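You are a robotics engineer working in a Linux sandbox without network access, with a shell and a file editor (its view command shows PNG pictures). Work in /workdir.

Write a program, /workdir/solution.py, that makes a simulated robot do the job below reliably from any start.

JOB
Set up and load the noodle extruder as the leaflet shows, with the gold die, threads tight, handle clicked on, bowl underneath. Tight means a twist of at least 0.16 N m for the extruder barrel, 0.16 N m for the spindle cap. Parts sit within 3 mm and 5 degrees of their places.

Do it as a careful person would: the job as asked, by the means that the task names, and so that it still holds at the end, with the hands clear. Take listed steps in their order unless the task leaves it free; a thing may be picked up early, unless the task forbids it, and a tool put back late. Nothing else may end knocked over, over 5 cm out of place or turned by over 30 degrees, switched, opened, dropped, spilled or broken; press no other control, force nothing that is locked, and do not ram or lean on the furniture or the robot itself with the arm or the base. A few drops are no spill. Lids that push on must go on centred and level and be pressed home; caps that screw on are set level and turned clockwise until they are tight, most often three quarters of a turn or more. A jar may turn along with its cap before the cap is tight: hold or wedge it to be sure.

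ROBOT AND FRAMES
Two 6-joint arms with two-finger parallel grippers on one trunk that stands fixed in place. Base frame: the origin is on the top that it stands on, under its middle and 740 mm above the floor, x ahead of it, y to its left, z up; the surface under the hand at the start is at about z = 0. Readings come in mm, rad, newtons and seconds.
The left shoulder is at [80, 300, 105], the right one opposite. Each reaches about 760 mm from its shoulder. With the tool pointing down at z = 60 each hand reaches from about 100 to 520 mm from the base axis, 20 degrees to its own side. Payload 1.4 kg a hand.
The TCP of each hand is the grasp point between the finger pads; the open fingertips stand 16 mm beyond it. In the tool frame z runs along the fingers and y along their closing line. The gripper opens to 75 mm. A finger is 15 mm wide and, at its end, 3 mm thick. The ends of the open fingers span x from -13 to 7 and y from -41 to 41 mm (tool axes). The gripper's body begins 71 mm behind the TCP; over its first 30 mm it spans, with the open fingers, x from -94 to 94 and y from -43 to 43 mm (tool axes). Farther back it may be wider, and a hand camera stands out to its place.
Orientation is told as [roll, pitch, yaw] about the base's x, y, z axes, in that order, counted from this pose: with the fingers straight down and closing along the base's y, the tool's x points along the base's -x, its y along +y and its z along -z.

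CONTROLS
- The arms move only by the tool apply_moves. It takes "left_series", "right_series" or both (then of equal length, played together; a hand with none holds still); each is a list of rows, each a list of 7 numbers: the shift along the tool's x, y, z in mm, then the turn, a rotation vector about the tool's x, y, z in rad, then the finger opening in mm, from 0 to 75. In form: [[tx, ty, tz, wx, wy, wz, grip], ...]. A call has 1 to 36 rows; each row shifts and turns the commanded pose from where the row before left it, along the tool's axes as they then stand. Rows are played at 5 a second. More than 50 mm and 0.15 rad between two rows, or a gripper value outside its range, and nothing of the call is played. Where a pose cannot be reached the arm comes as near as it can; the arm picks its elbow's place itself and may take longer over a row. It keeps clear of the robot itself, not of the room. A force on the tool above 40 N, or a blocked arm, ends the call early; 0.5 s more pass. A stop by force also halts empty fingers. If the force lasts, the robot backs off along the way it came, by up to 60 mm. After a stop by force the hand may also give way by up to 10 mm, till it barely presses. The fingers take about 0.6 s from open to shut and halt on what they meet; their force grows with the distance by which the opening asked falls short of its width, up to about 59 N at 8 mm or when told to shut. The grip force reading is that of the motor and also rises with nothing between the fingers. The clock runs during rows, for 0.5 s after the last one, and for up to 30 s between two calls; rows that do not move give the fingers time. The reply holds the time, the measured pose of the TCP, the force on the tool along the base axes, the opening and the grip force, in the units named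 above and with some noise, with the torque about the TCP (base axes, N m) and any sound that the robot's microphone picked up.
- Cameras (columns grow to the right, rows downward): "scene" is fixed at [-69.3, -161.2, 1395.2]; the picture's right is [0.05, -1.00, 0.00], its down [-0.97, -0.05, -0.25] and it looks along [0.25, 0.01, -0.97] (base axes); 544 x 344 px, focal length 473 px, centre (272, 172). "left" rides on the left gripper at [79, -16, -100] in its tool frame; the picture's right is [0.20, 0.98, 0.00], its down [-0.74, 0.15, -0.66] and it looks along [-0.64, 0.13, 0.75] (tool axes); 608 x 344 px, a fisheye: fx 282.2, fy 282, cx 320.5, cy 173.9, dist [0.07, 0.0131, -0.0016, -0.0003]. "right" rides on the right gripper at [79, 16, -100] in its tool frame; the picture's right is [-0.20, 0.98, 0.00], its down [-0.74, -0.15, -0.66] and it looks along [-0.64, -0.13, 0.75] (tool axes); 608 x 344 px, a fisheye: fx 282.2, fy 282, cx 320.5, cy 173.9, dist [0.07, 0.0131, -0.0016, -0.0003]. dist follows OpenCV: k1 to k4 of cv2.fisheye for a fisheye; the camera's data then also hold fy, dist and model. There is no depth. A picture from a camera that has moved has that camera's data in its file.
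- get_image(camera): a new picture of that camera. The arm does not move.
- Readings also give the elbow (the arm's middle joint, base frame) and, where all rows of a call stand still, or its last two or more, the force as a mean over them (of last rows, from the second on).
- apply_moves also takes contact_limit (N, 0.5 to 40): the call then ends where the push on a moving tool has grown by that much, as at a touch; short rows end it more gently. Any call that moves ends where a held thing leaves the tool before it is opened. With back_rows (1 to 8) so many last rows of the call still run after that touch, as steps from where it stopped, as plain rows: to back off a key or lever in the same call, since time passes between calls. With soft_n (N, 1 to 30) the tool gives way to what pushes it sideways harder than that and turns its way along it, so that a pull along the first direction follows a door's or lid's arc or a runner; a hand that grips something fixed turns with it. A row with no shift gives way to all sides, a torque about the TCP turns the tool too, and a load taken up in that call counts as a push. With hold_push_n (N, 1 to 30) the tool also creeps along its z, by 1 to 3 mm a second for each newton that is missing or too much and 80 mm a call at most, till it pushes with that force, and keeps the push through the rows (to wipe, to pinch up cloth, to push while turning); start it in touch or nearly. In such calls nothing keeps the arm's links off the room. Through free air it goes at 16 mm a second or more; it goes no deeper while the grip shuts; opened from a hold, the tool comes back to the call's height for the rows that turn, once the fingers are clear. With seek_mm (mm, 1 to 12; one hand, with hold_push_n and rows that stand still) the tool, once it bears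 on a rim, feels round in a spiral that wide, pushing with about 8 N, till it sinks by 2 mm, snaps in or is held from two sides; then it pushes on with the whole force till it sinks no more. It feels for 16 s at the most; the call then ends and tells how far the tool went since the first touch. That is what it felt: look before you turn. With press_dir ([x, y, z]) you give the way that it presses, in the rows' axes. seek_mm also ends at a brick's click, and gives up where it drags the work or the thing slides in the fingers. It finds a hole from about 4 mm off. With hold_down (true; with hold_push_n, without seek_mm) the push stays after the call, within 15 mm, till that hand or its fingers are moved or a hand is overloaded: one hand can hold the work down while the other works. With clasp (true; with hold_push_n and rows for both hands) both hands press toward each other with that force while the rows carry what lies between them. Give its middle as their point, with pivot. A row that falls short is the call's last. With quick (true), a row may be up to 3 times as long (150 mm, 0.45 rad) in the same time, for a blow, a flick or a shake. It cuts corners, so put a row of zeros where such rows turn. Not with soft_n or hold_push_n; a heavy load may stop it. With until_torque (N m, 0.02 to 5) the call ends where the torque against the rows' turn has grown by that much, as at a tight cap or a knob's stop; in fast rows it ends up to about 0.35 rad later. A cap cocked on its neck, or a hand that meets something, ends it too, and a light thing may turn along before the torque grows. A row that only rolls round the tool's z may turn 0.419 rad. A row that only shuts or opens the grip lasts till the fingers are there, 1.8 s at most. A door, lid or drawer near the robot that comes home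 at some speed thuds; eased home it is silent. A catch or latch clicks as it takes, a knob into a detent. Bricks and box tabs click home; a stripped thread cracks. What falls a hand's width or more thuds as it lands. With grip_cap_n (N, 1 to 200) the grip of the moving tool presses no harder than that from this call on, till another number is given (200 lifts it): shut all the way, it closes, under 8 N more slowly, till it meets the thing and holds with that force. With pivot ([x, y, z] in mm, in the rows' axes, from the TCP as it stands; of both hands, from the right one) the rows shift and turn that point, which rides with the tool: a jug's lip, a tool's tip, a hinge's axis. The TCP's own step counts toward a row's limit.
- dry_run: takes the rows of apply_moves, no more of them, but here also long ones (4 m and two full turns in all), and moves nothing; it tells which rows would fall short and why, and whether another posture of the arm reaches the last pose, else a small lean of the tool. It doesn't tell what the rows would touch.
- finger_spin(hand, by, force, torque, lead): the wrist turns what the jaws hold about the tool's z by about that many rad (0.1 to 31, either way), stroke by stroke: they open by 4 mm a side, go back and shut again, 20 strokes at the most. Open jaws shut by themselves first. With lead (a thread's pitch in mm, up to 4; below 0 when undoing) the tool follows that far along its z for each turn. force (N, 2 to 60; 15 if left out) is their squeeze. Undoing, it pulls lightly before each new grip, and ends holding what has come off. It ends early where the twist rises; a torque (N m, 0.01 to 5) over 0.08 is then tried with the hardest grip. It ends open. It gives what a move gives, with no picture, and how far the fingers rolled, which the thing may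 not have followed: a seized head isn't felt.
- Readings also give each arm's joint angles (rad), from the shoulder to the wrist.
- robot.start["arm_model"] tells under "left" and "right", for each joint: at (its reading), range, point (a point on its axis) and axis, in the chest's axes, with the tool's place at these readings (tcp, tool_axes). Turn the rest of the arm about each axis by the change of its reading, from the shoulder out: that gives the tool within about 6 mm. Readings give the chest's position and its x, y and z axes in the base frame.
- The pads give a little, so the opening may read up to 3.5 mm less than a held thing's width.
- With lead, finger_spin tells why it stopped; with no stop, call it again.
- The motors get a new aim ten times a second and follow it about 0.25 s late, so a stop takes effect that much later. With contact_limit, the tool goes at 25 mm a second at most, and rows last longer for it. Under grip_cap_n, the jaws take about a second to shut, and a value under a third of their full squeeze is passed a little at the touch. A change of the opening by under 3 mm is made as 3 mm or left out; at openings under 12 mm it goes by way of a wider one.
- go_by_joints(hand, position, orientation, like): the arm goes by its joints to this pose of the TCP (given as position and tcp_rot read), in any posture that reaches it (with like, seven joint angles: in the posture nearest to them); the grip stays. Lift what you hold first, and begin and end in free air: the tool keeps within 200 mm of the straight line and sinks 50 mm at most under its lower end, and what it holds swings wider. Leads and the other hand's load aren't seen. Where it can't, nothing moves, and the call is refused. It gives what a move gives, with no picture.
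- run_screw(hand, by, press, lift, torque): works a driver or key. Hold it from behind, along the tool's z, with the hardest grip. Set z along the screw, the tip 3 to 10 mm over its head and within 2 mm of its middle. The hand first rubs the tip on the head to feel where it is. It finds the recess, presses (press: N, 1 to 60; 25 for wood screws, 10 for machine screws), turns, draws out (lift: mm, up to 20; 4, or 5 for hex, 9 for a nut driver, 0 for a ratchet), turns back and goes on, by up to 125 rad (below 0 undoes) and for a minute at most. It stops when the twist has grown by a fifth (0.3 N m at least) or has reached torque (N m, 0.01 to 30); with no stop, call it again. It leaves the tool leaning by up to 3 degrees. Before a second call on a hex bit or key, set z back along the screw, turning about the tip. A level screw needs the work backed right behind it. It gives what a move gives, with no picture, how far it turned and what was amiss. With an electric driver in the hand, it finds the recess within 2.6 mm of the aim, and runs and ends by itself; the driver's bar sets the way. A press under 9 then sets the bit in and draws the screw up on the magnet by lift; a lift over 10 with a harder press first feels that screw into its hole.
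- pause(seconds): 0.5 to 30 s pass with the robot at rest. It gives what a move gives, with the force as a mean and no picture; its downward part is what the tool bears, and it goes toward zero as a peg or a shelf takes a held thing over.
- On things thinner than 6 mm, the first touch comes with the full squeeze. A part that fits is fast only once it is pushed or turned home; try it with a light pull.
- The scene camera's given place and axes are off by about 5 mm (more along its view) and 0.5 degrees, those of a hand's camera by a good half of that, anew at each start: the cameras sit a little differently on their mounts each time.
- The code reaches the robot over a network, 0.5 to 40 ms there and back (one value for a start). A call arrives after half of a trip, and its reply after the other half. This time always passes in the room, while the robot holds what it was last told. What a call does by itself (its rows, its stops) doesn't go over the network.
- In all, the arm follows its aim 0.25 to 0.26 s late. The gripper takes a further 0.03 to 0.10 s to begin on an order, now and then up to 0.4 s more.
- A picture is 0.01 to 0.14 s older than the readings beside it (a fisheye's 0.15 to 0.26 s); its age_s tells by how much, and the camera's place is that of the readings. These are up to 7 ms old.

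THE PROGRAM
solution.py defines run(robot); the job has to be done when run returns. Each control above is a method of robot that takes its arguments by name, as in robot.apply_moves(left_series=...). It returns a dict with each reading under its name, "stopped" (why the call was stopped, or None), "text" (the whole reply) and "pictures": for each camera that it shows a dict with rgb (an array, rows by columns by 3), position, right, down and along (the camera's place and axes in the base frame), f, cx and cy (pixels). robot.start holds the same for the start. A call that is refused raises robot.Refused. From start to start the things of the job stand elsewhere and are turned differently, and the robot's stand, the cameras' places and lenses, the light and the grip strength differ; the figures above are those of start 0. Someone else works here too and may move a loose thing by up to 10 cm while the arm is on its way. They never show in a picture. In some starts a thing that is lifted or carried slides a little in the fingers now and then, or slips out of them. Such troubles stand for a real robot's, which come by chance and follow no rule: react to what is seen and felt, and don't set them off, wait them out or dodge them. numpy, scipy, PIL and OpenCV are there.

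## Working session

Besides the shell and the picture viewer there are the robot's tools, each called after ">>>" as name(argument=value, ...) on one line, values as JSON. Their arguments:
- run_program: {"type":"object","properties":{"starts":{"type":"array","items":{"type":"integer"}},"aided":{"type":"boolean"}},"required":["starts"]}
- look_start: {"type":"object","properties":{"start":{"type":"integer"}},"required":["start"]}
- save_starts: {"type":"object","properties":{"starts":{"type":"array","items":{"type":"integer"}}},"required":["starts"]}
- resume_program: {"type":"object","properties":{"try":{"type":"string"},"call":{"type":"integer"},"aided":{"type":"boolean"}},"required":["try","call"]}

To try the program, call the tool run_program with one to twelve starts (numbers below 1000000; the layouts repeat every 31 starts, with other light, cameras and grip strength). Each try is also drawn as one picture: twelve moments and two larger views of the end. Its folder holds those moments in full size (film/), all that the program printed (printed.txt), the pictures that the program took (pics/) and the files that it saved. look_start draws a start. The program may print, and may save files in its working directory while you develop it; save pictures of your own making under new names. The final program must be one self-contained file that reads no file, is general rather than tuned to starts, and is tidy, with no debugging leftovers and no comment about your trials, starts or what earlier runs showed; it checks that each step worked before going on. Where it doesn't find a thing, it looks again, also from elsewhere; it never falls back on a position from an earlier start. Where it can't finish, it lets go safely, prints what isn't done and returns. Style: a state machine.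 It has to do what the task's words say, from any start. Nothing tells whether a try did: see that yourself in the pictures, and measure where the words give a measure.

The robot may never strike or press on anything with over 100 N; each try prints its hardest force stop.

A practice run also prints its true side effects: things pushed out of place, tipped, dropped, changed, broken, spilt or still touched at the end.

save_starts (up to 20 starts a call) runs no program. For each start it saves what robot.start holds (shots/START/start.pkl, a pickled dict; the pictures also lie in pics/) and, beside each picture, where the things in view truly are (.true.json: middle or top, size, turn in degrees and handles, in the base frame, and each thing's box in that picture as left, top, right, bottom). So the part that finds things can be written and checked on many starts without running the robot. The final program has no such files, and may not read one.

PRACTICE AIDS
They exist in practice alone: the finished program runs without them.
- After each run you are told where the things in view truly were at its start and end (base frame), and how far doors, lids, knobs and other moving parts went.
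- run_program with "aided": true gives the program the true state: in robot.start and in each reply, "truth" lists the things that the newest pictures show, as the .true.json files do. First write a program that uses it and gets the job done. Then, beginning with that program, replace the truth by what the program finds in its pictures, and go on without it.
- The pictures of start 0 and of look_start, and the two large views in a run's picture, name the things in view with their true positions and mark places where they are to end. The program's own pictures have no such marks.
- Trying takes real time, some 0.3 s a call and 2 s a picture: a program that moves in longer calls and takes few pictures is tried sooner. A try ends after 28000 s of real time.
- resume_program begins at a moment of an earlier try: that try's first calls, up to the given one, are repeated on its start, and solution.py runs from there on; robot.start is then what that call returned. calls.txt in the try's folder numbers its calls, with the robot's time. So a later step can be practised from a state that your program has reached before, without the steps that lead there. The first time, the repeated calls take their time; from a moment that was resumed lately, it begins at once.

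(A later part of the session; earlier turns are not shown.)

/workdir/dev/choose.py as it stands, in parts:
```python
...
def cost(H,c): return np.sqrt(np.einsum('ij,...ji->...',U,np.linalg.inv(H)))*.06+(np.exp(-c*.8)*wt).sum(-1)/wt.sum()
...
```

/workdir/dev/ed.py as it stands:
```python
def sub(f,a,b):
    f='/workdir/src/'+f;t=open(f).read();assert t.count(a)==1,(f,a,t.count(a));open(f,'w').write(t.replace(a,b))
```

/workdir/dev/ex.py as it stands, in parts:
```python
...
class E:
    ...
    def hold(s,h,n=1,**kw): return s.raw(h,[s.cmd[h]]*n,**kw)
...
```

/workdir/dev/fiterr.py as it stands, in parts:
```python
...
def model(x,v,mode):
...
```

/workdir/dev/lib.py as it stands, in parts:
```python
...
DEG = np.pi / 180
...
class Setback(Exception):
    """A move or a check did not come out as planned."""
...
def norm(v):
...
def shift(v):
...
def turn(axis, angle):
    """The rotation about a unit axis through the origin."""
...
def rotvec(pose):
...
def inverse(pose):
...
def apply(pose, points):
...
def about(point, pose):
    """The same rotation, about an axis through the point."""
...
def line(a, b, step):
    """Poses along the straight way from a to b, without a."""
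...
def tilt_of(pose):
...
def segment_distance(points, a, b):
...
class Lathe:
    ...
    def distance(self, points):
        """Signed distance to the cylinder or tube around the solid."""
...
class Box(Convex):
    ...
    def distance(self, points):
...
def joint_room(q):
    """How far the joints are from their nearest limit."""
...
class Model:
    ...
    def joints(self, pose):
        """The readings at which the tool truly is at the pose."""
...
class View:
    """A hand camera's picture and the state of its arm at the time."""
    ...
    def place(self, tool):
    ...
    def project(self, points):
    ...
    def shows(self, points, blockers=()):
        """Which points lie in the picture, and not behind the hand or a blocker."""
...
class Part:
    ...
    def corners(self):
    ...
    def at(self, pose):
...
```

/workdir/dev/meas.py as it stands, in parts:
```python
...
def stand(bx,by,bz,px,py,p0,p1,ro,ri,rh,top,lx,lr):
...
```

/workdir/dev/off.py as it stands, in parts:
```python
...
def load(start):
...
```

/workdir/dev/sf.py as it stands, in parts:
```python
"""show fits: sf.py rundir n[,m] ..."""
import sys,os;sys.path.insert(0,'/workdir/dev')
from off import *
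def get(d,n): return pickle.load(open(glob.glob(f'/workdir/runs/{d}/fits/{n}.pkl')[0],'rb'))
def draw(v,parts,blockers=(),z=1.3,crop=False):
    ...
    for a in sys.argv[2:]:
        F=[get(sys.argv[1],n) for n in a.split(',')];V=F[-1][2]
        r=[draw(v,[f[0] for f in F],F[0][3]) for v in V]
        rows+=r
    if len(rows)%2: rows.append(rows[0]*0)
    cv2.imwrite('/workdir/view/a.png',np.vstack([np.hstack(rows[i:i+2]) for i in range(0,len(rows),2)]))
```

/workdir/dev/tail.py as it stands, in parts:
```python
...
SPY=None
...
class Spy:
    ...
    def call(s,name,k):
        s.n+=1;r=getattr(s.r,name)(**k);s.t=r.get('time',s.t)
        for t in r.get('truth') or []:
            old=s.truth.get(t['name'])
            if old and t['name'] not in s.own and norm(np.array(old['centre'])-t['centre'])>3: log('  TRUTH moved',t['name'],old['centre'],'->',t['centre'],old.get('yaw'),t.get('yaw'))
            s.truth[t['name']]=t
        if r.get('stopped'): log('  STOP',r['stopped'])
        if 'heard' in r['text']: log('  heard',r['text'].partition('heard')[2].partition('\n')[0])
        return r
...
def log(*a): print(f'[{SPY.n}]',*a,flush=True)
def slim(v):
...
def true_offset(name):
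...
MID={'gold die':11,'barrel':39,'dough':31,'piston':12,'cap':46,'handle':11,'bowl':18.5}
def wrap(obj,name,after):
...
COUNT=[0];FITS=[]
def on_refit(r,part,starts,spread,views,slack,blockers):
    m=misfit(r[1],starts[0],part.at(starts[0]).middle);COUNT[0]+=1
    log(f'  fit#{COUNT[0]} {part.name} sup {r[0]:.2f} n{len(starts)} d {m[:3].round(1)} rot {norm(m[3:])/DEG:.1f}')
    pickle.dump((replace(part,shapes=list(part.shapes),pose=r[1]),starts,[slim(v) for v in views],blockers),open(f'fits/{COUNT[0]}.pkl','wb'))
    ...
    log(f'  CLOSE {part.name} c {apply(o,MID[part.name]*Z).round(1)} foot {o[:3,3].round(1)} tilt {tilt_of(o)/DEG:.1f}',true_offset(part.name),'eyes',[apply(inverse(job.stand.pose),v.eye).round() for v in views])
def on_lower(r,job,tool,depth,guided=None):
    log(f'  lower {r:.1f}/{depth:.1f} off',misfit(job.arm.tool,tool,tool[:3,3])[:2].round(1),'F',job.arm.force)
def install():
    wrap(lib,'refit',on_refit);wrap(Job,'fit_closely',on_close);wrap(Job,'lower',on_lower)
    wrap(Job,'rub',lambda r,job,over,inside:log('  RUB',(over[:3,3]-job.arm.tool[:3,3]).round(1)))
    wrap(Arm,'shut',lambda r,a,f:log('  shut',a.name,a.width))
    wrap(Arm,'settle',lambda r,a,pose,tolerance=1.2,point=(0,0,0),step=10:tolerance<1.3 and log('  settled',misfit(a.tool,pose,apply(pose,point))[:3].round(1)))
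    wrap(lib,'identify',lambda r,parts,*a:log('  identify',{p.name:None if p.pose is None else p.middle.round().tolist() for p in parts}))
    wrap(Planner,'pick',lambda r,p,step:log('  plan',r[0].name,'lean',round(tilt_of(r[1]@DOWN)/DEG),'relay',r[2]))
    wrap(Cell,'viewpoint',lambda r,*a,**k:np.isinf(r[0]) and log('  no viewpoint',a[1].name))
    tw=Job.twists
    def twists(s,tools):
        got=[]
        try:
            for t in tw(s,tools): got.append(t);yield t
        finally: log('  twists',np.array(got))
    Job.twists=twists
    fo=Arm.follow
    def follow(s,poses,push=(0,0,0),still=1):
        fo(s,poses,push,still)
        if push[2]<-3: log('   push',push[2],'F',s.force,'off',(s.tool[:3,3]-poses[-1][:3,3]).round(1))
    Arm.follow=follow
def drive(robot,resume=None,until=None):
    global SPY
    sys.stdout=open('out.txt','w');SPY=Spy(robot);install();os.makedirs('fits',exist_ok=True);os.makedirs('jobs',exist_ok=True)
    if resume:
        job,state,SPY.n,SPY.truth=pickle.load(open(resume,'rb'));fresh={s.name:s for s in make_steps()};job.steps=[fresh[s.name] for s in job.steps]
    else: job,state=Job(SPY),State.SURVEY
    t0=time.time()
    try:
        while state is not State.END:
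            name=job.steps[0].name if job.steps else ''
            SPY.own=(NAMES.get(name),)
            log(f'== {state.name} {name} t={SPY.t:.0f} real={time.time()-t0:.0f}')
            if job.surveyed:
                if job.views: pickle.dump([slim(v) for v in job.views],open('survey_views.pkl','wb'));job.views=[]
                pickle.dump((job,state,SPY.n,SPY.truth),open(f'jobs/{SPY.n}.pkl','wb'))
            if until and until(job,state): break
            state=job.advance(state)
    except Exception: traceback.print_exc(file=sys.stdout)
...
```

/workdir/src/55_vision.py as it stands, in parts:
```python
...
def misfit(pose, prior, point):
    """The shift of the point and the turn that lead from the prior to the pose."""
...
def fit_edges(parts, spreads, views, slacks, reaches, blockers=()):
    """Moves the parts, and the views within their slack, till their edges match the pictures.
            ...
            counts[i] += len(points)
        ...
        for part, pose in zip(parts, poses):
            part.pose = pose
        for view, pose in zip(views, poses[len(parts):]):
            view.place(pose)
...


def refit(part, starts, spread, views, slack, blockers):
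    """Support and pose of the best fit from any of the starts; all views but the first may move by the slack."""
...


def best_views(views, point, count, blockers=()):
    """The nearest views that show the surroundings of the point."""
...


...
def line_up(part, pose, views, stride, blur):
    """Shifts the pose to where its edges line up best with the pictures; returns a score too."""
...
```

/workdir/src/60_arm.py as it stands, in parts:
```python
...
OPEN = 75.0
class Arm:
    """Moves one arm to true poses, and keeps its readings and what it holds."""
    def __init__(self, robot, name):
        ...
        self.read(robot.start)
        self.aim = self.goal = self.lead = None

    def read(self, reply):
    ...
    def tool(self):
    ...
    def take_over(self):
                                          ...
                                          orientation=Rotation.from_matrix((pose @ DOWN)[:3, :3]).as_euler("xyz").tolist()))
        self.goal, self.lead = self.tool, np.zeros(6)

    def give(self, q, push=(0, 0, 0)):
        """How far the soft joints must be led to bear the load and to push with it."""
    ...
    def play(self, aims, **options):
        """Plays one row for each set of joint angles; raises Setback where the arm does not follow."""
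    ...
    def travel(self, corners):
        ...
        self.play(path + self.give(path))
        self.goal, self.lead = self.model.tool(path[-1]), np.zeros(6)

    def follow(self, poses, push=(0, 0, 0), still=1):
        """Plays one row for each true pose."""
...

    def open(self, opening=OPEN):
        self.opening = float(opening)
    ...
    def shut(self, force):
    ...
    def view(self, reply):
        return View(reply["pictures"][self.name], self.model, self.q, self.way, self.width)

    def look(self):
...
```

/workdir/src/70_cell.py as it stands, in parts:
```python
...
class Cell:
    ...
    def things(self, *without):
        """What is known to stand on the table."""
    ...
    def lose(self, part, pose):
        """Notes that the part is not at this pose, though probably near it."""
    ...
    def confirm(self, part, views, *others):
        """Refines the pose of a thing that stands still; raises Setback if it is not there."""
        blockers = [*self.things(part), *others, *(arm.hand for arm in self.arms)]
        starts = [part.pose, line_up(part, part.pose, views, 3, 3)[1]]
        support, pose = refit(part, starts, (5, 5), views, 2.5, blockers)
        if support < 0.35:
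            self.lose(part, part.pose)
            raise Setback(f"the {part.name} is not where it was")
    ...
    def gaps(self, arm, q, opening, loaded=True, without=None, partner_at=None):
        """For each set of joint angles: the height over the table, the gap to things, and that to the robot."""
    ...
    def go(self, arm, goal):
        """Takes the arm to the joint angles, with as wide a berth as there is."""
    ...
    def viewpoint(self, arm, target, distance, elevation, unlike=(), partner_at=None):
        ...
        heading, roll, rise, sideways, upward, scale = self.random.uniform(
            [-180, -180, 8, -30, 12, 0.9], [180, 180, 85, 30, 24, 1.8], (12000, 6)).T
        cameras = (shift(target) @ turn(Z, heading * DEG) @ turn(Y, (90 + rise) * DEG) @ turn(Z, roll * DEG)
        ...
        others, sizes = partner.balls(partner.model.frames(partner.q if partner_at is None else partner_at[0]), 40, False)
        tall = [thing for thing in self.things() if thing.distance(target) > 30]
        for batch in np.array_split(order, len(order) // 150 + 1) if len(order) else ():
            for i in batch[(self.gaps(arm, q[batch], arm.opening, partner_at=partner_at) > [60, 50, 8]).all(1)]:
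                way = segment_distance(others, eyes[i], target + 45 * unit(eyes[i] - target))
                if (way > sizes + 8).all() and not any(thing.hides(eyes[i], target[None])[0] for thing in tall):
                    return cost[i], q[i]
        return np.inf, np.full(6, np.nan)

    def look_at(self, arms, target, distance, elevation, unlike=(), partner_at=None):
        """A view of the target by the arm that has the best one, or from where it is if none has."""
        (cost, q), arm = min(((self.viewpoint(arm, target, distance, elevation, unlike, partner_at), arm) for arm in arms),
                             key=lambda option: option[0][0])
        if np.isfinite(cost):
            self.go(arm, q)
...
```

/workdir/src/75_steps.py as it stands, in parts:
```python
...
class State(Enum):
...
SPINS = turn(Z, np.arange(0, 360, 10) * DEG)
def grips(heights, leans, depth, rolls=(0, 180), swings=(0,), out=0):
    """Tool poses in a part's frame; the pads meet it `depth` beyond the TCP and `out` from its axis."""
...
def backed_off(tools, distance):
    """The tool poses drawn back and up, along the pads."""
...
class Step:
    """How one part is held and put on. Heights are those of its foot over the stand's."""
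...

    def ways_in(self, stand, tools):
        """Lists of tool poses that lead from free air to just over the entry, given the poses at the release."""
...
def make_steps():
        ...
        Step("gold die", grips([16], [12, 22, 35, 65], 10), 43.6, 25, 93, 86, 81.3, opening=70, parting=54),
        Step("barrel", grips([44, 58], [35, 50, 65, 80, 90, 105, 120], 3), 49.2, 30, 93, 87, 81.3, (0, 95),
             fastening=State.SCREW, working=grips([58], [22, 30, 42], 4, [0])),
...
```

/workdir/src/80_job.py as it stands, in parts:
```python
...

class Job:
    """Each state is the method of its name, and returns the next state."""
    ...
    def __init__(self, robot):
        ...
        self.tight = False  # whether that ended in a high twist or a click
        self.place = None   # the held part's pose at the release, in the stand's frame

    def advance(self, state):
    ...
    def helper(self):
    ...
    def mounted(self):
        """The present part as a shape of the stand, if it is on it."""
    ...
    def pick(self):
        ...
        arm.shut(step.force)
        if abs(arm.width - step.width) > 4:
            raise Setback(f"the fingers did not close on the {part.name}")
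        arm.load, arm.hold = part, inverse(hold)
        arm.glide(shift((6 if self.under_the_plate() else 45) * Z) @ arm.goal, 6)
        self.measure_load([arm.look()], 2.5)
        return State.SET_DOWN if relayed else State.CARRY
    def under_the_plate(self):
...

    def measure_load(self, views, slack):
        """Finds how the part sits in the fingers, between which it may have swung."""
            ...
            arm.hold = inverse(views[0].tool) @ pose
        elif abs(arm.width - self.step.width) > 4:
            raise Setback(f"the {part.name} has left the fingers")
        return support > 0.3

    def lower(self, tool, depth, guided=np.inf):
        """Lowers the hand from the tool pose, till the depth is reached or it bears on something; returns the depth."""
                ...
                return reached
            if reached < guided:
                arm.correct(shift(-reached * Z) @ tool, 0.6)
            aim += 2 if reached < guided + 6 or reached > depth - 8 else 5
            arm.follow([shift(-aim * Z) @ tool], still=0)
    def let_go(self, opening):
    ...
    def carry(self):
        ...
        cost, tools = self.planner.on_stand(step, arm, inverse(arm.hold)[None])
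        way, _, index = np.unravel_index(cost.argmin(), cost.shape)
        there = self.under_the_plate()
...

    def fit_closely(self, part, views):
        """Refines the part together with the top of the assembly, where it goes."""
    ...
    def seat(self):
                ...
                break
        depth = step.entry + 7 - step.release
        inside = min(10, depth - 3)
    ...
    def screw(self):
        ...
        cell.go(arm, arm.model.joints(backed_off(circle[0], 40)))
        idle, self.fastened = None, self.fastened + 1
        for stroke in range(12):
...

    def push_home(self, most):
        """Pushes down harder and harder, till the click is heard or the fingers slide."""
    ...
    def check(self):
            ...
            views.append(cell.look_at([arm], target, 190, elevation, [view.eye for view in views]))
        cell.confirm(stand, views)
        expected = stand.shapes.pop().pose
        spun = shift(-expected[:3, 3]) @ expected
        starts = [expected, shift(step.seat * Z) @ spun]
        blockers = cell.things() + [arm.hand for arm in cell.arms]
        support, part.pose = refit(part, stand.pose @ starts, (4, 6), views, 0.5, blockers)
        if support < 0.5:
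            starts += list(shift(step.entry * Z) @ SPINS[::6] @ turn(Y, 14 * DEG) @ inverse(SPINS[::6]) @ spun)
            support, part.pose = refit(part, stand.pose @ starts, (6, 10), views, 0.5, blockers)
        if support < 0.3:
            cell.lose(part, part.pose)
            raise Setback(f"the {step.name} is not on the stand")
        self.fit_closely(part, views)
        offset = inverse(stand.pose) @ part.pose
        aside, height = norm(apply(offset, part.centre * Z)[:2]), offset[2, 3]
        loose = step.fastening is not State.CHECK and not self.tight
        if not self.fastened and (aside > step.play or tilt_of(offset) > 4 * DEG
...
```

```bash
cd /workdir; cat > /tmp/e1.py <<'E'
import sys;sys.path.insert(0,'/workdir/dev')
from ed import sub
def between(f,a,b,new):
    f='/workdir/src/'+f;t=open(f).read();i=t.index(a);j=t.index(b,i) if b else len(t);open(f,'w').write(t[:i]+new+t[j:])
open('/workdir/dev/ed.py','a').write('''
def between(f,a,b,new):
    f='/workdir/src/'+f;t=open(f).read();assert t.count(a)==1,(a,t.count(a));i=t.index(a);j=t.index(b,i+1) if b else len(t);open(f,'w').write(t[:i]+new+t[j:])
''')
sub('75_steps.py','''        Step("barrel", grips([44, 58], [35, 50, 65, 80, 90, 105, 120], 3), 49.2''','''        Step("barrel", np.vstack([grips([44, 58], [35, 50, 65, 80, 90], 3), grips([8], [100, 115, 130], 3)]), 49.2''')
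sub('75_steps.py','''    def ways_in(''','''    def fits(self, width):
        """Whether fingers that have shut to this width can be holding the part."""
        return 0.85 * self.width - 1 < width < self.width + 12

    def ways_in(''')
between('55_vision.py','def refit(','def best_views','''def best_fit(options, spreads, views, slacks, blockers):
    """Fits each list of parts; returns supports and parts of the one whose last part fits best, and moves the views."""
    tries = []
    for parts in options:
        own = [copy(view) for view in views]
        tries.append((fit_edges(parts, spreads, own, slacks, (10, 8, 6, 5, 4, 3, 2, 2), blockers)[0], parts, own))
    supports, parts, moved = max(tries, key=lambda each: each[0][-1])
    for view, other in zip(views, moved):
        view.place(other.tool)
    return supports, parts


''')
# friction
sub('60_arm.py','''        self.aim = self.goal = self.lead = None
''','''        self.aim = self.goal = self.probe = None
        # The joints are led by their drift, and by their friction in the direction of the move.
        self.drift, self.friction, self.heading = np.zeros(6), np.array([0.3, 0.3, 0.3, 0.4, 0.4, 0.4]) * DEG, np.zeros(6)
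''')
sub('60_arm.py','''        self.goal, self.lead = self.tool, np.zeros(6)

    def give''','''        self.goal, self.drift = self.tool, np.zeros(6)

    def give''')
sub('60_arm.py','''        self.goal, self.lead = self.model.tool(path[-1]), np.zeros(6)''','''        self.goal, self.drift = self.model.tool(path[-1]), np.zeros(6)''')
between('60_arm.py','    def follow(','    def open(','''    def follow(self, poses, push=(0, 0, 0), still=1, **options):
        """Plays one row for each true pose."""
        path = self.model.joints(np.array([self.tool, *poses]))
        headings = np.tanh(np.diff(path, axis=0) / (0.03 * DEG))
        aims = path[1:] + self.give(path[1:], np.array(push)) + self.drift + headings * self.friction
        self.goal, self.heading = poses[-1], headings[-1]
        self.play(np.vstack([aims] + [aims[-1]] * still), **options)

    def glide(self, pose, step=10):
        self.follow(line(self.goal, pose, step))

    def correct(self, pose, gain=0.4):
        """Learns drift and friction from what the joints lack to the pose."""
        lack = np.nan_to_num(self.model.joints(pose) - self.model.joints(self.tool))
        self.drift = np.clip(self.drift + gain * lack, -3 * DEG, 3 * DEG)
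        self.friction = np.clip(self.friction + gain * lack * self.heading, 0.05 * DEG, 1.2 * DEG)

    def settle(self, pose, tolerance=1.2, point=(0, 0, 0), step=10):
        """Glides to the pose and works off what a point of the tool lacks to its place."""
        self.glide(pose, step)
        for _ in range(9):
            self.correct(pose)
            off = misfit(self.tool, pose, apply(pose, point))
            if norm(off[:3] * [1, 1, 0.6]) < tolerance and norm(off[3:]) < 1.2 * DEG * tolerance ** 0.5:
                return
            self.follow([pose])
        if norm(off[:3]) > 5:
            raise Setback(f"the {self.name} hand is held back")

    def relax(self):
        """Stops pushing on whatever the hand touches."""
        self.goal, self.drift = self.tool, np.zeros(6)
        self.follow([self.goal])

''')
sub('60_arm.py','''        return View(reply["pictures"][self.name], self.model, self.q, self.way, self.width)
''','''        self.probe = View(reply["pictures"][self.name], self.model, self.q, self.way, self.width)
        return copy(self.probe)

    def would_see(self, q, points, blockers):
        """The share of the points that the camera would show from these joint angles."""
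        self.probe.place(self.model.tool(q))
        return self.probe.shows(points, blockers).mean()
''')
between('70_cell.py','        starts = [part.pose, line_up','            self.lose(part, part.pose)','''        turns = turn(Z, np.array([0] if part.round else [-8, -4, 0, 4, 8]) * DEG)
        lined = max((line_up(part, pose, views, 3, 3) for pose in about(part.middle, turns) @ part.pose), key=first)[1]
        (support,), (fitted,) = best_fit([[part.at(part.pose)], [part.at(lined)]], [(5, 5)], views,
                                         [0] + [2.5] * (len(views) - 1), blockers)
        if support < 0.35:
''')
sub('70_cell.py','''        part.pose = pose
''','''        part.pose = fitted.pose
''')
between('70_cell.py','        tall = [thing','    def look_at','''        tall = [thing for thing in self.things() if thing.distance(target) > 30]
        around = target + np.vstack([CUBE * 25, CUBE * 25, CUBE * [70, 70, 20] - 55 * Z])
        around[:, 2] = np.maximum(around[:, 2], 10)
        options = [(np.inf, np.full(6, np.nan))]
        for batch in np.array_split(order, len(order) // 150 + 1) if len(order) else ():
            for i in batch[(self.gaps(arm, q[batch], arm.opening, partner_at=partner_at) > [60, 50, 8]).all(1)]:
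                clear = (segment_distance(others[:, None], eyes[i], around[:8]) > sizes[:, None]).all(0).mean()
                options.append((cost[i] + 4 * (1 - arm.would_see(q[i], around, tall)) + 2 * (1 - clear), q[i]))
            if len(options) > 120:
                break
        return min(options, key=first)

''')
sub('70_cell.py','POLE = ','CUBE = np.array(list(itertools.product((-1, 1), repeat=3)))\nPOLE = ')
sub('70_cell.py','[-180, -180, 8, -30, 12, 0.9], [180, 180, 85, 30, 24, 1.8]','[-180, -180, 8, -30, 8, 0.9], [180, 180, 85, 30, 26, 1.8]')

J='80_job.py'
sub(J,'''        self.place = None   # the held part's pose at the release, in the stand's frame
''','''        self.place, self.way = None, 0  # the held part's pose at the release, in the stand's frame, and its way in
''')
sub(J,'''        if abs(arm.width - step.width) > 4:
            raise Setback(f"the fingers did not close on the {part.name}")
''','''        if not step.fits(arm.width):
            raise Setback(f"the fingers did not close on the {part.name}")
''')
sub(J,"self.measure_load([arm.look()], 2.5)","self.measure_load(arm.look())")
between(J,'    def measure_load','    def lower','''    def measure_load(self, view):
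        """Finds how the part sits in the fingers, between which it may have swung."""
        arm, part = self.arm, self.part
        blockers = self.cell.things()
        starts = view.tool @ about(5 * Z, turn(Y, np.array([0, -12, 12, -26, 26, -45, 45]) * DEG)) @ arm.hold
        for tried, spread in ((starts[:1], (4, 6)), (starts, (6, 10))):
            (support,), (held,) = best_fit([[part.at(pose)] for pose in tried], [spread], [view], [0], blockers)
            if support > 0.55:
                break
        if support < 0.3 or not self.step.fits(arm.width):
            raise Setback(f"the {part.name} cannot be made out in the fingers")
        arm.hold = inverse(view.tool) @ held.pose

''')
sub(J,'''            if reached < guided:
                arm.correct(shift(-reached * Z) @ tool, 0.6)
''','''            if reached < guided and aim:
                arm.correct(shift(-aim * Z) @ tool)
''')
between(J,'        way, _, index = np.unravel','    def fit_closely','''        self.way, _, index = np.unravel_index(cost.argmin(), cost.shape)
        there = self.under_the_plate()
        if there:
            index = norm(rotvec(inverse(arm.tool) @ tools[0])).argmin()
        elif cost.min() > 200:
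            return State.SET_DOWN
        self.place = shift(step.release * Z) @ SPINS[index]
        cell.confirm(self.stand, [self.watch()], arm.carried)
        if not there:
            cell.go(arm, arm.model.joints(self.way_in()[0]))
            self.gauge()
            for pose in self.way_in():
                arm.settle(pose, 2, step=6)
        return State.SEAT

    def way_in(self):
        return self.step.ways_in(self.stand.pose, self.stand.pose @ self.place @ inverse(self.arm.hold))[self.way]

    def watch(self, *unlike):
        """A view of the entry by the other hand, from where it is not in the way."""
        arm, poses = self.arm, self.way_in()[::-1]
        future = arm.model.joints(np.array([*poses, backed_off(poses[0], 45)]))
        target = apply(self.stand.pose, (self.step.entry + 12) * Z)
        return self.cell.look_at([self.helper], target, 190, 25, unlike, [*future[joint_room(future) > -1], arm.q])

    def gauge(self):
        """Measures the held part against the stand, from its own hand's camera and from two places of the other's."""
        arm, side = self.arm, self.helper.look()
        others = [side, self.watch(side.eye, side.eye)]
        own = arm.look()
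        self.measure_load(own)
        (support, _), (stand, held) = best_fit([[copy(self.stand), arm.carried]], [(5, 3), (0.3, 0.5)], others, [3, 3],
                                               [arm.hand, *self.cell.things(self.stand)])
        if support < 0.35:
            raise Setback("the stand does not match the pictures")
        self.stand.pose = stand.pose
        self.fit_closely(held, [own, *others], [arm.hand])
        arm.hold = inverse(own.tool) @ held.pose

''')
between(J,'    def fit_closely','        depth = step.entry','''    def fit_closely(self, part, views, blockers):
        """Refines the part together with the top of the assembly, where it goes."""
        high = [shape.corners[:, 2].max() > self.step.entry - 12.5 for shape in self.stand.shapes]
        top, rest = (replace(self.stand, shapes=[shape for shape, up in zip(self.stand.shapes, high) if up == wanted])
                     for wanted in (True, False))
        fit_edges([top, part], [(1, 0.1), (2, 4)], views, [0] + [1] * (len(views) - 1), (3, 2.5, 2, 1.5, 1.5),
                  blockers + [rest] * bool(rest.shapes))
        self.stand.pose = top.pose

    def seat(self):
        """Lines the part up, lowers it into its place and lets go."""
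        step, arm = self.step, self.arm
        for _ in range(3):
            self.gauge()
            over, foot = self.way_in()[-1], arm.hold[:3, 3]
            miss = norm((apply(over, foot) - apply(arm.tool, foot))[:2])
            arm.settle(over, 0.6, foot, 4)
            if miss < 3:
                break
''')
between(J,'        idle, self.fastened = None','    def push_home','''        self.fastened, self.tight, stopped = self.fastened + 1, False, False
        for stroke in range(12):
            cell.confirm(self.stand, [arm.look()])
            tools = shift(apply(self.stand.pose, step.entry * Z) - apply(origin, step.entry * Z)) @ circle
            arm.settle(tools[0], 1.2)
            arm.shut(max(20, 3 * stroke))
            if not step.fits(arm.width):
                raise Setback(f"the fingers did not close on the {step.name}")
            turned = self.twist(tools)
            self.tight, stopped = stopped and turned < 6, turned < len(tools)
            self.mounted.pose[2, 3] = max(step.seat, self.mounted.pose[2, 3] - PITCH * turned * 5 / 360)
            if self.tight:
                self.let_go(OPEN)
                return State.CHECK
            arm.open()
            arm.follow([*tools[turned - 1:0:-2], tools[0]])
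        raise Setback(f"the {step.name} does not get tight")

    def twist(self, tools):
        """Follows the stroke till the twist rises; returns how many of its poses were passed."""
        try:
            self.arm.follow(tools[1:], until_torque=TWIST)
        except Setback as stop:
            if "torque" not in str(stop):
                raise
            return max(1, norm(rotvec(inverse(self.arm.tool) @ tools)).argmin())
        return len(tools)

''')
sub(J,'''class Job:''','''PITCH = 3.0   # of both threads
TWIST = 0.25  # N m at which a stroke ends; well over the 0.16 asked for


class Job:''')
between(J,'        cell.confirm(stand, views)\n','        offset = inverse(stand.pose)','''        cell.confirm(stand, views)
        expected = stand.shapes.pop().pose
        spun = shift(-expected[:3, 3]) @ expected
        level = [expected, *shift(np.outer([step.seat, step.seat + 6], Z)) @ spun]
        cocked = shift(step.entry * Z) @ SPINS[::6] @ turn(Y, 14 * DEG) @ inverse(SPINS[::6]) @ spun
        for starts in (level, [*level, *cocked]):
            (_, support), fitted = best_fit([[copy(stand), part.at(stand.pose @ start)] for start in starts],
                                            [(3, 2), (4, 6)], views, [0, 2], cell.things(stand))
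            if support > 0.5:
                break
        stand.pose, part.pose = (each.pose for each in fitted)
        if support < 0.3:
            cell.lose(part, part.pose)
            raise Setback(f"the {step.name} is not on the stand")
        self.fit_closely(part, views, [])
''')
sub(J,"abs(arm.width - self.step.width) > 4:\n            cell.lose","not self.step.fits(arm.width):\n            cell.lose")
E
python3 /tmp/e1.py; python3 build.py
python3 - <<'E'
t=open('/workdir/dev/tail.py').read()
a=t.index('def on_refit');b=t.index('def on_lower')
t=t[:a]+'''def keep(parts,views,blockers):
    COUNT[0]+=1;pickle.dump(([replace(p,shapes=list(p.shapes)) for p in parts],[slim(v) for v in views],blockers),open(f'fits/{COUNT[0]}.pkl','wb'));return COUNT[0]
def best_fit_logged(options,spreads,views,slacks,blockers,f=lib.best_fit):
    before=[p.pose for p in options[0]];r=f(options,spreads,views,slacks,blockers)
    log(f'  fit#{keep(r[1],views,blockers)} n{len(options)}',*(f'{p.name} {s:.2f} d{misfit(p.pose,b,p.middle)[:3].round(1)} r{norm(misfit(p.pose,b,p.middle)[3:])/DEG:.1f}' for s,p,b in zip(*r,before)));return r
def on_close(r,job,part,views,blockers):
    o=inverse(job.stand.pose)@part.pose
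    log(f'  CLOSE#{keep([job.stand,part],views,blockers)} {part.name} c {apply(o,MID[part.name]*Z).round(1)} tilt {tilt_of(o)/DEG:.1f}',true_offset(part.name),'eyes',*[apply(inverse(job.stand.pose),v.eye).round().astype(int) for v in views])
'''+t[b:]
t=t.replace("wrap(lib,'refit',on_refit);","lib.best_fit=best_fit_logged;")
a=t.index('    tw=Job.twists');b=t.index('    fo=Arm.follow')
t=t[:a]+"    wrap(Job,'twist',lambda r,job,tools:log('  twist',r,'/',len(tools),'T',job.arm.torque,'F',job.arm.force))\n"+t[b:]
t=t.replace("def follow(s,poses,push=(0,0,0),still=1):\n        fo(s,poses,push,still)","def follow(s,poses,push=(0,0,0),still=1,**k):\n        fo(s,poses,push,still,**k)")
t=t.replace("log('  STOP',r['stopped'])","log('  STOP',r['stopped'],r['left_torque'],r['right_torque'])")
t=t.replace("[:3].round(1)))\n    wrap(lib,'identify'","[:3].round(1),'fr',a.friction/DEG,'dr',a.drift/DEG))\n    wrap(lib,'identify'")
t=t.replace("job.steps=[fresh[s.name] for s in job.steps]","job.steps=[fresh[s.name] for s in job.steps];upgrade(job,robot)")
t=t.replace("def drive(","""def upgrade(job,robot):
    for k,v in dict(way=0).items(): job.__dict__.setdefault(k,v)
    for a in job.cell.arms:
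        if not hasattr(a,'drift'):
            a.drift,a.friction,a.heading=np.zeros(6),np.array([.3,.3,.3,.4,.4,.4])*DEG,np.zeros(6)
            a.probe=[v for v in pickle.load(open(os.path.dirname(RESUME[0])+'/../survey_views.pkl','rb')) if v.model.side==a.side][0];a.probe.model=a.model
RESUME=[None]
def drive(""").replace("    if resume:\n","    if resume:\n        RESUME[0]=resume\n")
t=t.replace("pickle.dump((job,state,SPY.n,SPY.truth)","[setattr(a,'probe',slim(a.probe)) for a in job.cell.arms];pickle.dump((job,state,SPY.n,SPY.truth)")
open('/workdir/dev/tail.py','w').write(t)
t=open('/workdir/dev/sf.py').read()
t=t.replace("""F=[get(sys.argv[1],n) for n in a.split(',')];V=F[-1][2]
        r=[draw(v,[f[0] for f in F],F[0][3]) for v in V]""","""P,V,B=get(sys.argv[1],a)
        r=[draw(v,P,list(B)+P,Z_) for v in V]""").replace("    rows=[]","    rows=[];Z_=float(os.environ.get('Z',1));C=3 if Z_<=1 else 2")
t=t.replace("if len(rows)%2: rows","while len(rows)%C: rows").replace("rows[i:i+2]) for i in range(0,len(rows),2)","rows[i:i+C]) for i in range(0,len(rows),C)")
open('/workdir/dev/sf.py','w').write(t)
E
cat > dev/go.sh <<'E'
#!/bin/bash
# go.sh [jobfile|-] [until-expression]
cd /workdir; python3 build.py
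R=None; [ -n "$1" ] && [ "$1" != - ] && R="'/workdir/runs/$1.pkl'"
cat > solution.py <<F
import sys;sys.path.insert(0,'/workdir/dev')
from tail import drive,State
def run(robot): drive(robot,$R,lambda job,state:${2:-job.setbacks>2})
F
E
chmod +x dev/go.sh; dev/go.sh 030_start33/jobs/176
```

```text
(no output)
```

>>> resume_program(try="030_start33", call=176, aided=true)

```text
start 33: the program ran to its end; ended at 778 s after 192 calls; force stops 0; side effects: nx dough is still touched; picture: runs/031_start33/film.png
truly, at the start (base frame, mm): noodle extruder stand middle [293.0, 13.0, 47.0], turned -86.0 degrees; round hole die middle [336.0, 371.0, 19.0], turned 93.0 degrees; buckwheat dough roll middle [255.0, -199.0, 39.0], turned 100.0 degrees; extruder piston middle [356.0, -120.0, 18.0], turned -76.0 degrees; blue noodle bowl middle [295.0, -397.0, 26.0], turned -90.0 degrees; extruder barrel middle [320.0, 172.0, 36.0], turned 74.0 degrees; spindle cap middle [389.0, 294.0, 29.0], turned 171.0 degrees; spindle handle middle [300.0, -301.0, 19.0], turned -90.0 degrees; dough board middle [300.0, -295.0, 4.0], turned -90.0 degrees; extruder parts board middle [296.0, 301.0, 4.0], turned -88.0 degrees; slotted die middle [281.0, 429.0, 19.0], turned -88.0 degrees; purple towel middle [641.0, -440.0, 23.0], its own corners [[645.0, -359.0, 3.0], [530.0, -457.0, 9.0], [741.0, -499.0, 3.0], [609.0, -366.0, 48.0]], 27% lying open; noodle extruder leaflet middle [530.0, -16.0, 133.0], turned -84.0 degrees
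truly, at the end (base frame, mm): noodle extruder stand middle [293.0, 13.0, 47.0], turned -86.0 degrees; round hole die middle [298.0, 13.0, 92.0], turned 77.0 degrees; buckwheat dough roll middle [255.0, -197.0, 130.0], turned 100.0 degrees; extruder piston middle [356.0, -120.0, 18.0], turned -76.0 degrees; blue noodle bowl middle [295.0, -397.0, 26.0], turned -90.0 degrees; extruder barrel middle [298.0, 13.0, 120.0], turned 141.0 degrees; spindle cap middle [389.0, 294.0, 29.0], turned 171.0 degrees; spindle handle middle [300.0, -301.0, 19.0], turned -90.0 degrees; dough board middle [300.0, -295.0, 4.0], turned -90.0 degrees; noodle extruder leaflet middle [530.0, -16.0, 133.0], turned -84.0 degrees
```

```bash
cd /workdir; cut -c1-200 runs/031_start33/out.txt; tail -1 runs/031_start33/calls.txt
```

```text
[176] == PICK barrel t=0 real=0
[176]   plan left lean 90 relay False
[183]   fit#1 n2 barrel 0.42 d[-14.4   5.6  -0.9] r2.1
PICK: the barrel lies differently
[183] == RECOVER barrel t=403 real=23
[184] == PICK barrel t=404 real=24
[184]   plan left lean 90 relay False
[188]   fit#2 n2 barrel 0.70 d[-2.3 -0.1  0.4] r2.2
[191]   fit#3 n2 barrel 0.71 d[0.6 1.2 0.3] r0.6
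[194]   settled [-0.2  0.7  0.2] fr [0.3  0.25 0.18 0.24 0.11 0.09] dr [-0.15  0.06 -0.15 -0.17 -0.09  0.03]
[196]   shut left 50.0
[199]   fit#4 n1 barrel 0.70 d[-0.5 -0.4 -1.3] r0.7
[199] == CARRY barrel t=421 real=44
[202]   fit#5 n2 stand 0.64 d[-2.7  4.4  0.5] r0.4
[212]   fit#6 n1 barrel 0.69 d[-0.2  0.   0.1] r0.3
[212]   fit#7 n1 stand 0.64 d[ 3.4 -5.3  0.1] r0.5 barrel 0.71 d[-0.   0.1 -0. ] r0.2
[212]   CLOSE#8 barrel c [ -6.4  -2.6 170.3] tilt 0.2 true c [ -5.8  -2.6 169.5] tilt 0 eyes [ -27 -106  111] [225  94 245] [ 119 -262  191]
[215] == SEAT barrel t=463 real=110
[223]   fit#9 n1 barrel 0.67 d[0.1 0.  0. ] r0.1
[223]   fit#10 n1 stand 0.66 d[ 0.5 -0.9  0.1] r0.4 barrel 0.63 d[0.  0.1 0. ] r0.2
[223]   CLOSE#11 barrel c [ -1.6  -0.  138.5] tilt 0.4 true c [ -1.6   0.1 137.5] tilt 0 eyes [ -23 -103   80] [ 120 -262  190] [225 107 174]
[233]   settled [ 0.2 -0.1  1. ] fr [0.07 0.41 0.2  0.52 0.17 0.35] dr [ 0.09  0.42 -0.27  0.04 -0.38 -0.02]
[244]   lower 12.2/16.0 off [ 1.1 -0.9] F [-0.9 -1.1  3. ]
[247] == CHECK barrel t=502 real=172
[254]   fit#12 n2 stand 0.67 d[-2.8  2.8 -5.3] r1.1
[254]   fit#13 n3 stand 0.68 d[ 0.4  0.1 -0.4] r0.3 barrel 0.65 d[ 0.2 -0.2  0.1] r0.5
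[254]   CLOSE#14 barrel c [ -0.1   0.3 126.4] tilt 0.6 true c [  0.3  -0.  125.5] tilt 0 eyes [ -89 -145  288] [232 -58 219]
[254] == SCREW barrel t=522 real=192
[260]   fit#15 n2 stand 0.46 d[0.6 7.4 2.8] r1.6
[262]   settled [-0.6 -0.2 -0.9] fr [0.21 0.31 0.05 0.05 0.24 0.17] dr [-0.02  0.01 -0.23  0.08 -0.1   0.06]
[264]   shut right 50.0
[265]   twist 28 / 28 T [-0.21  0.12  0.03] F [ 0.2 -2.9 -2.4]
[269]   fit#16 n2 stand 0.54 d[ 0.8 -1.4  1.5] r0.7
[270]   settled [-0.1 -0.6 -0.3] fr [0.21 0.26 0.13 0.09 0.19 0.21] dr [-0.02  0.06 -0.3   0.11 -0.02  0.1 ]
[272]   shut right 50.0
[273]   twist 28 / 28 T [-0.18  0.21  0.09] F [ 0.3 -5.6  0.2]
[277]   fit#17 n2 stand 0.54 d[ 0.   0.4 -0.3] r0.9
[279]   settled [-0.1 -0.1  0.4] fr [0.15 0.35 0.18 0.05 0.32 0.14] dr [-0.14  0.15 -0.25  0.14  0.11  0.17]
[281]   shut right 50.0
[282]   twist 28 / 28 T [-0.07  0.03  0.05] F [ 0.8 -3.4 -2.2]
[286]   fit#18 n2 stand 0.56 d[0.8 0.  0.4] r0.4
[287]   settled [-0.1  0.8  0.4] fr [0.12 0.42 0.3  0.15 0.34 0.05] dr [-0.17  0.08 -0.13  0.04  0.08  0.04]
[289]   shut right 50.0
[290]   twist 28 / 28 T [-0.04  0.06 -0.02] F [ 1.6 -3.2 -0.6]
[294]   fit#19 n2 stand 0.48 d[-0.3 -0.6  0.4] r0.7
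[295]   settled [-0.3  0.5  0.5] fr [0.06 0.36 0.16 0.05 0.28 0.05] dr [-0.23  0.02  0.01 -0.08  0.14  0.03]
[297]   shut right 50.0
[298]   twist 28 / 28 T [0.01 0.13 0.12] F [-0.4 -6.9  0.4]
[302]   fit#20 n2 stand 0.57 d[-1.5  0.   0.9] r1.6
[303]   settled [-0.1  0.1 -1.6] fr [0.11 0.39 0.32 0.26 0.4  0.31] dr [-0.28  0.05 -0.15  0.13  0.27  0.29]
[305]   shut right 50.0
[306]   STOP stopped in row 9 (right hand): the torque grew by the amount asked; the commanded pose is now the measured one [0.01, -0.04, -0.02] [0.04, -0.04, -0.3]
[307]   twist 8 / 28 T [-0.06 -0.04 -0.01] F [-0.4 -0.2 -1. ]
[311]   fit#21 n2 stand 0.54 d[-0.4 -1.   0. ] r0.1
[312]   settled [1.1 0.4 0.3] fr [0.15 0.46 0.48 0.31 0.25 0.31] dr [-0.04 -0.07  0.16 -0.05  0.15  0.  ]
[314]   shut right 49.6
[315]   STOP stopped in row 4 (right hand): the torque grew by the amount asked; the commanded pose is now the measured one [0.0, -0.01, 0.03] [0.06, 0.14, -0.03]
[316]   twist 3 / 28 T [-0.09  0.17  0.09] F [0.8 0.  0.1]
[319] == CHECK barrel t=672 real=383
[326]   fit#22 n2 stand 0.75 d[ 1.3 -1.9 -1.3] r1.4
[326]   fit#23 n3 stand 0.80 d[ 0.  -0.1 -0. ] r0.2 barrel 0.66 d[-0.2  0.2  0.2] r0.7
[326]   CLOSE#24 barrel c [ -0.    0.1 120.8] tilt 0.6 true c [  0.3  -0.  119.5] tilt 0 eyes [101 -58 307] [-165 -182  179]
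[326] == PICK dough t=691 real=402
[326]   plan left lean 45 relay False
[333]   fit#25 n2 dough 0.52 d[ 1.2 -4.3  1.9] r4.5
[336]   fit#26 n2 dough 0.62 d[ 0.8 -0.1 -0.1] r1.5
[339]   settled [ 0.3 -0.5 -1.6] fr [0.09 0.48 0.4  0.35 0.15 0.2 ] dr [-0.07  0.09 -0.24  0.44 -0.14  0.03]
[342]   shut left 30.6
PICK: the fingers did not close on the dough
[342] == RECOVER dough t=726 real=434
[346] == PICK dough t=732 real=442
[346]   plan left lean 45 relay False
[350]   fit#27 n2 dough 0.65 d[ 0.6 -0.7  5.1] r5.8
[353]   fit#28 n2 dough 0.48 d[ 0.3  0.4 -1. ] r3.6
[354]   settled [-1.   0.1 -0.4] fr [0.12 0.76 0.76 0.53 0.22 0.17] dr [ 0.04  0.28 -0.36  0.18 -0.07 -0.05]
[356]   shut left 32.0
[359]   fit#29 n1 dough 0.33 d[-2.1 -0.8  1.3] r4.0
[359]   fit#30 n7 dough 0.37 d[ 10.8 -17.7 -11.2] r2.5
[359] == CARRY dough t=748 real=460
[359]   no viewpoint right
[361]   fit#31 n2 stand 0.00 d[0. 0. 0.] r0.0
CARRY: the stand is not where it was
[361] == RECOVER dough t=749 real=463
[363] == FIND dough t=752 real=468
FIND: no free way for the right arm
[367] == RECOVER dough t=770 real=502
RECOVER: a pose is out of reach
[368] == RECOVER dough t=778 real=513
[368] END ['dough', 'piston', 'cap', 'handle', 'bowl'] t=778 real=513
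368 778.5 s apply_moves
```

```bash
cd /workdir; grep -il dough runs/0[01]*/solution.py runs/02[0-6]*/solution.py dev/f*.py dev/m*.py dev/ex.py 2>/dev/null | head; grep -n -i "dough" dev/f*.py dev/m[23].py dev/ex.py | cut -c1-260 | head -12; Z=1 python3 dev/sf.py 031_start33 26 28 29 30 15 19
```

```text
runs/015_start0/solution.py
runs/017_start0/solution.py
dev/m3.py
dev/m3.py:15:def dough(r,H,c): return [Lathe([(0,0),(r-c,0),(r,c),(r,H-c),(r-c,H),(0,H)],[2,3])]
dev/m3.py:26: ('dough',dough,dict(r=19,H=62,c=3),T(np.eye(3),[247,-182,8]),[27,22,32,37,153],['c']),
```

View /workdir/view/a.png

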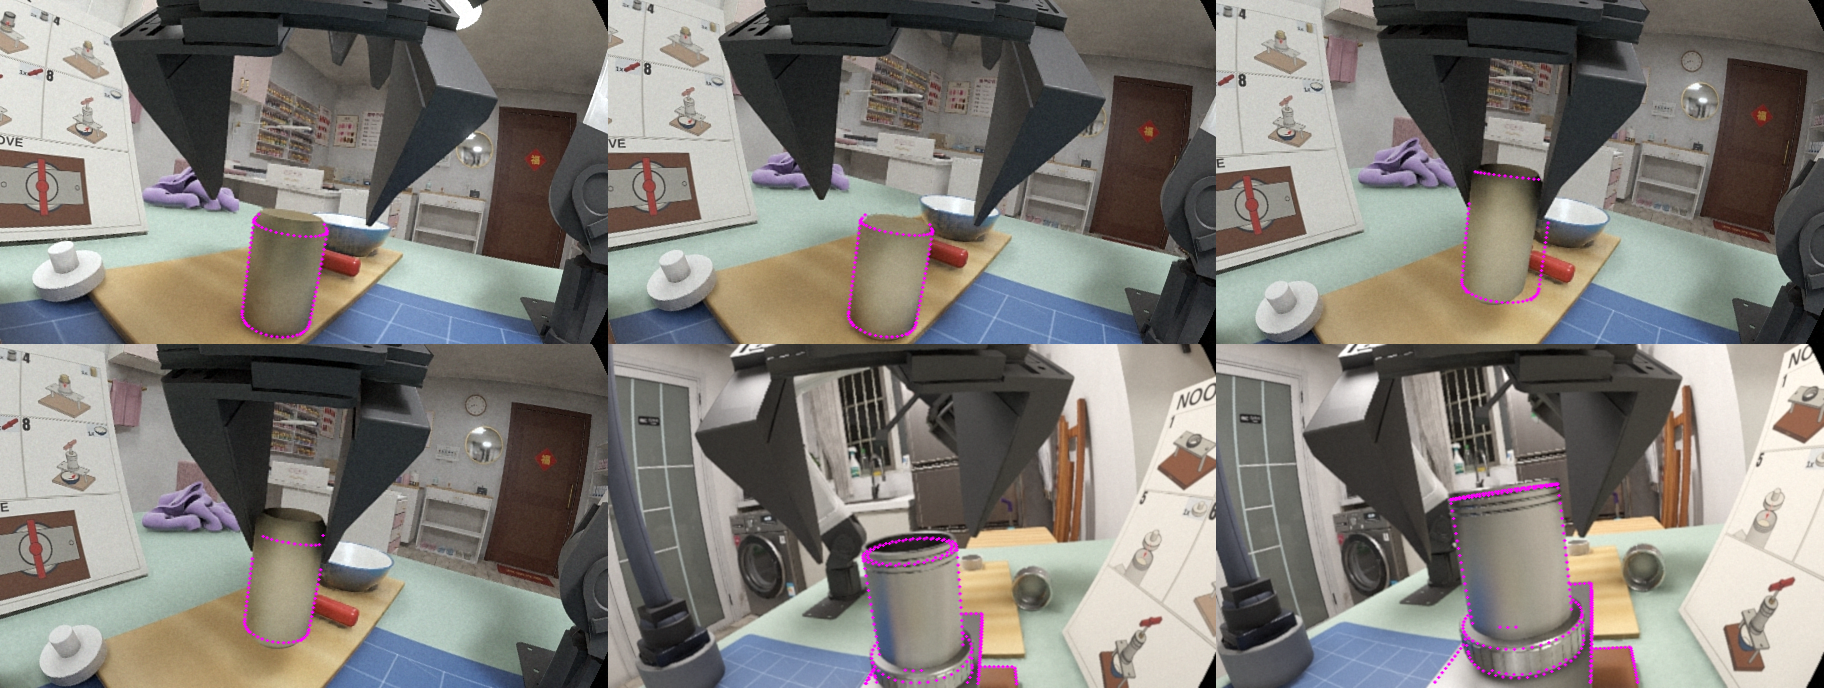

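```bash
cd /workdir; grep -n -i -B1 -A6 "dough" runs/015_start0/solution.py | cut -c1-200 | head -30; cat runs/015_start0/out.txt runs/015_start0/printed.txt 2>/dev/null | cut -c1-220 | head -14; python3 - <<'E'
import sys;sys.path.insert(0,'dev')
from sf import *
ims=[]
for n in (25,26,27,28,29):
    P,V,B=get('031_start33',n);v=V[0];u=v.project(P[0].middle);r=45*282/norm(P[0].middle-v.eye)
    ims.append(cv2.resize(cv2.getRectSubPix(v.rgb,(int(1.5*r),int(2*r)),tuple(u)),(300,400),interpolation=cv2.INTER_CUBIC)[::-1,::-1,::-1])
cv2.imwrite('view/a.png',np.hstack(ims))
E
```

```text
7-        e.gol(L,e.at(L)@tr(0,0,-60));e.goj(L,lean(0,30,[330,260,200]))
8:        e.watch=('dough r',);g=grasp(52,32,0,0,8);D=T(rz(.6),[247,-182,8]);G=D@g
9-        e.goj(R,G@tr(0,0,-60));e.pic(R,'pre');e.gol(R,G,step=15);e.fine(R,G,w=(1,1,1),tol=1.2,pt=(0,0,8))
10-        e.hold(R,1,grip=0,grip_cap_n=4);e.hold(R,4);e.pic(R,'gripped');g=inv(D)@e.at(R)
11-        e.gol(R,tr(0,0,170)@G);e.pic(R,'lifted');P=lambda z:T(rz(.8),ring+[0,0,z])@g
12-        e.goj(R,P(178));e.gol(R,P(166));e.fine(R,P(166),pt=inv(g)[:3,3]);e.pic(R,'over');e.gol(R,P(118),step=8);e.pic(R,'in')
13-        e.hold(R,3,grip=60);e.pic(R,'open');e.gol(R,tr(0,0,40)@e.at(R));e.pic(R,'up')
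14-        e.watch=('piston',);g=grasp(18,25,0,0,11);D=T(rz(.5),[346,-182,8]);G=D@g
--
19-        for k in range(6): e.raw(R,[tr(0,0,-3.5)@e.cmd[R]]);truth(e,'piston',R)
20:        e.sync(R,e.at(R));e.hold(R,2,grip=24);e.pic(R,'open');e.gol(R,tr(0,0,40)@e.at(R));e.watch=('piston','dough r');e.pic(R,'up')
21-    finally: e.save()
1 mv l t230 at [315.1 -14.3 182.2] e [ -6.9  -7.7 -15.9] [-0.2 -0.3 -0.2] F [-2.9  0.9 -2.3] T [0.01, 0.02, 0.03] w 74.8 0.0  left hand out of reach, approached as far as the arm can: row 3 (row 3: joint 4 at its end (1 
2 mv l t234 at [323.8 252.6 183.8] e [ -6.7  -7.8 -16.6] [-0.3  0.2 -0.8] F [1.8 0.1 2.3] T [0.0, 0.04, -0.02] w 74.8 0.0  
3 mv r t236 at [ 217.6 -202.4  118.2] e [ 0.4 -0.2  0.7] [0.2 0.1 0.2] F [ 2.7 -1.   3.4] T [-0.04, 0.07, 0.04] w 75.0 0.0  
4 pic right pre [('h roll', [247.0, -182.0, 39.0], -46.0, 0)]
5 mv r t236 at [ 226.6 -196.7  101.4] e [-16.  -11.6  34.7] [0.3 0.  0.2] F [-0.5 -0.3  1.5] T [-0.05, 0.08, 0.03] w 75.0 0.0  right hand out of reach, approached as far as the arm can: row 2 (row 2: the arm would meet t
6 fine r t237 at [ 226.3 -196.3  101.4] e [-29.6 -21.4  62.4] [0.4 0.1 0.3] F [-0.1 -1.   0.6] T [-0.07, 0.01, 0.02] w 75.0 0.1  right hand out of reach, approached as far as the arm can: row 1 (row 1: the arm would meet
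7 fine r t238 at [ 226.3 -196.3  101.4] e [-43.4 -30.9  90. ] [0.6 0.1 0.4] F [-0.4 -0.6  1.6] T [-0.03, 0.02, 0.04] w 75.0 0.1  right hand out of reach, approached as far as the arm can: row 1 (row 1: the arm would meet
8 fine r t239 at [ 226.3 -196.3  101.4] e [-57.1 -40.4 117.6] [0.8 0.1 0.6] F [ 0.  -0.5  1.1] T [0.02, 0.06, 0.01] w 75.0 0.1  right hand out of reach, approached as far as the arm can: row 1 (row 1: the arm would meet 
9 fine r t239 at [ 226.3 -196.3  101.4] e [-70.9 -49.9 145.3] [1.  0.1 0.7] F [ 0.1 -0.2  0.6] T [0.0, 0.03, 0.02] w 75.0 0.0  right hand out of reach, approached as far as the arm can: row 1 (row 1: the arm would meet t
10 fine r t240 at [ 226.3 -196.3  101.4] e [-84.6 -59.4 172.9] [1.2 0.1 0.8] F [ 0.1 -1.2  1.6] T [-0.01, 0.02, 0.02] w 75.0 0.1  right hand out of reach, approached as far as the arm can: row 1 (row 1: the arm would mee
11 fine r t241 at [ 226.3 -196.3  101.4] e [-98.4 -68.9 200.6] [1.4 0.1 0.9] F [ 0.4 -0.1  0.4] T [0.01, 0.05, 0.01] w 75.0 0.1  right hand out of reach, approached as far as the arm can: row 1 (row 1: the arm would meet
12 mv r t246 at [ 226.9 -195.9  100.1] e [-98.2 -68.4 199.4] [1.2 0.  0.8] F [0.1 0.2 0.3] T [0.01, 0.07, -0.01] w 0.0 0.1  
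13 mv r t248 at [ 226.9 -195.9  100.1] e [-98.3 -68.5 199.4] [1.2 0.  0.8] F [-0.2  0.8  0.7] T [0.0, 0.04, -0.03] w 0.0 0.1  
14 pic right gripped [('h roll', [247.0, -182.0, 39.0], -46.0, 0)]
```

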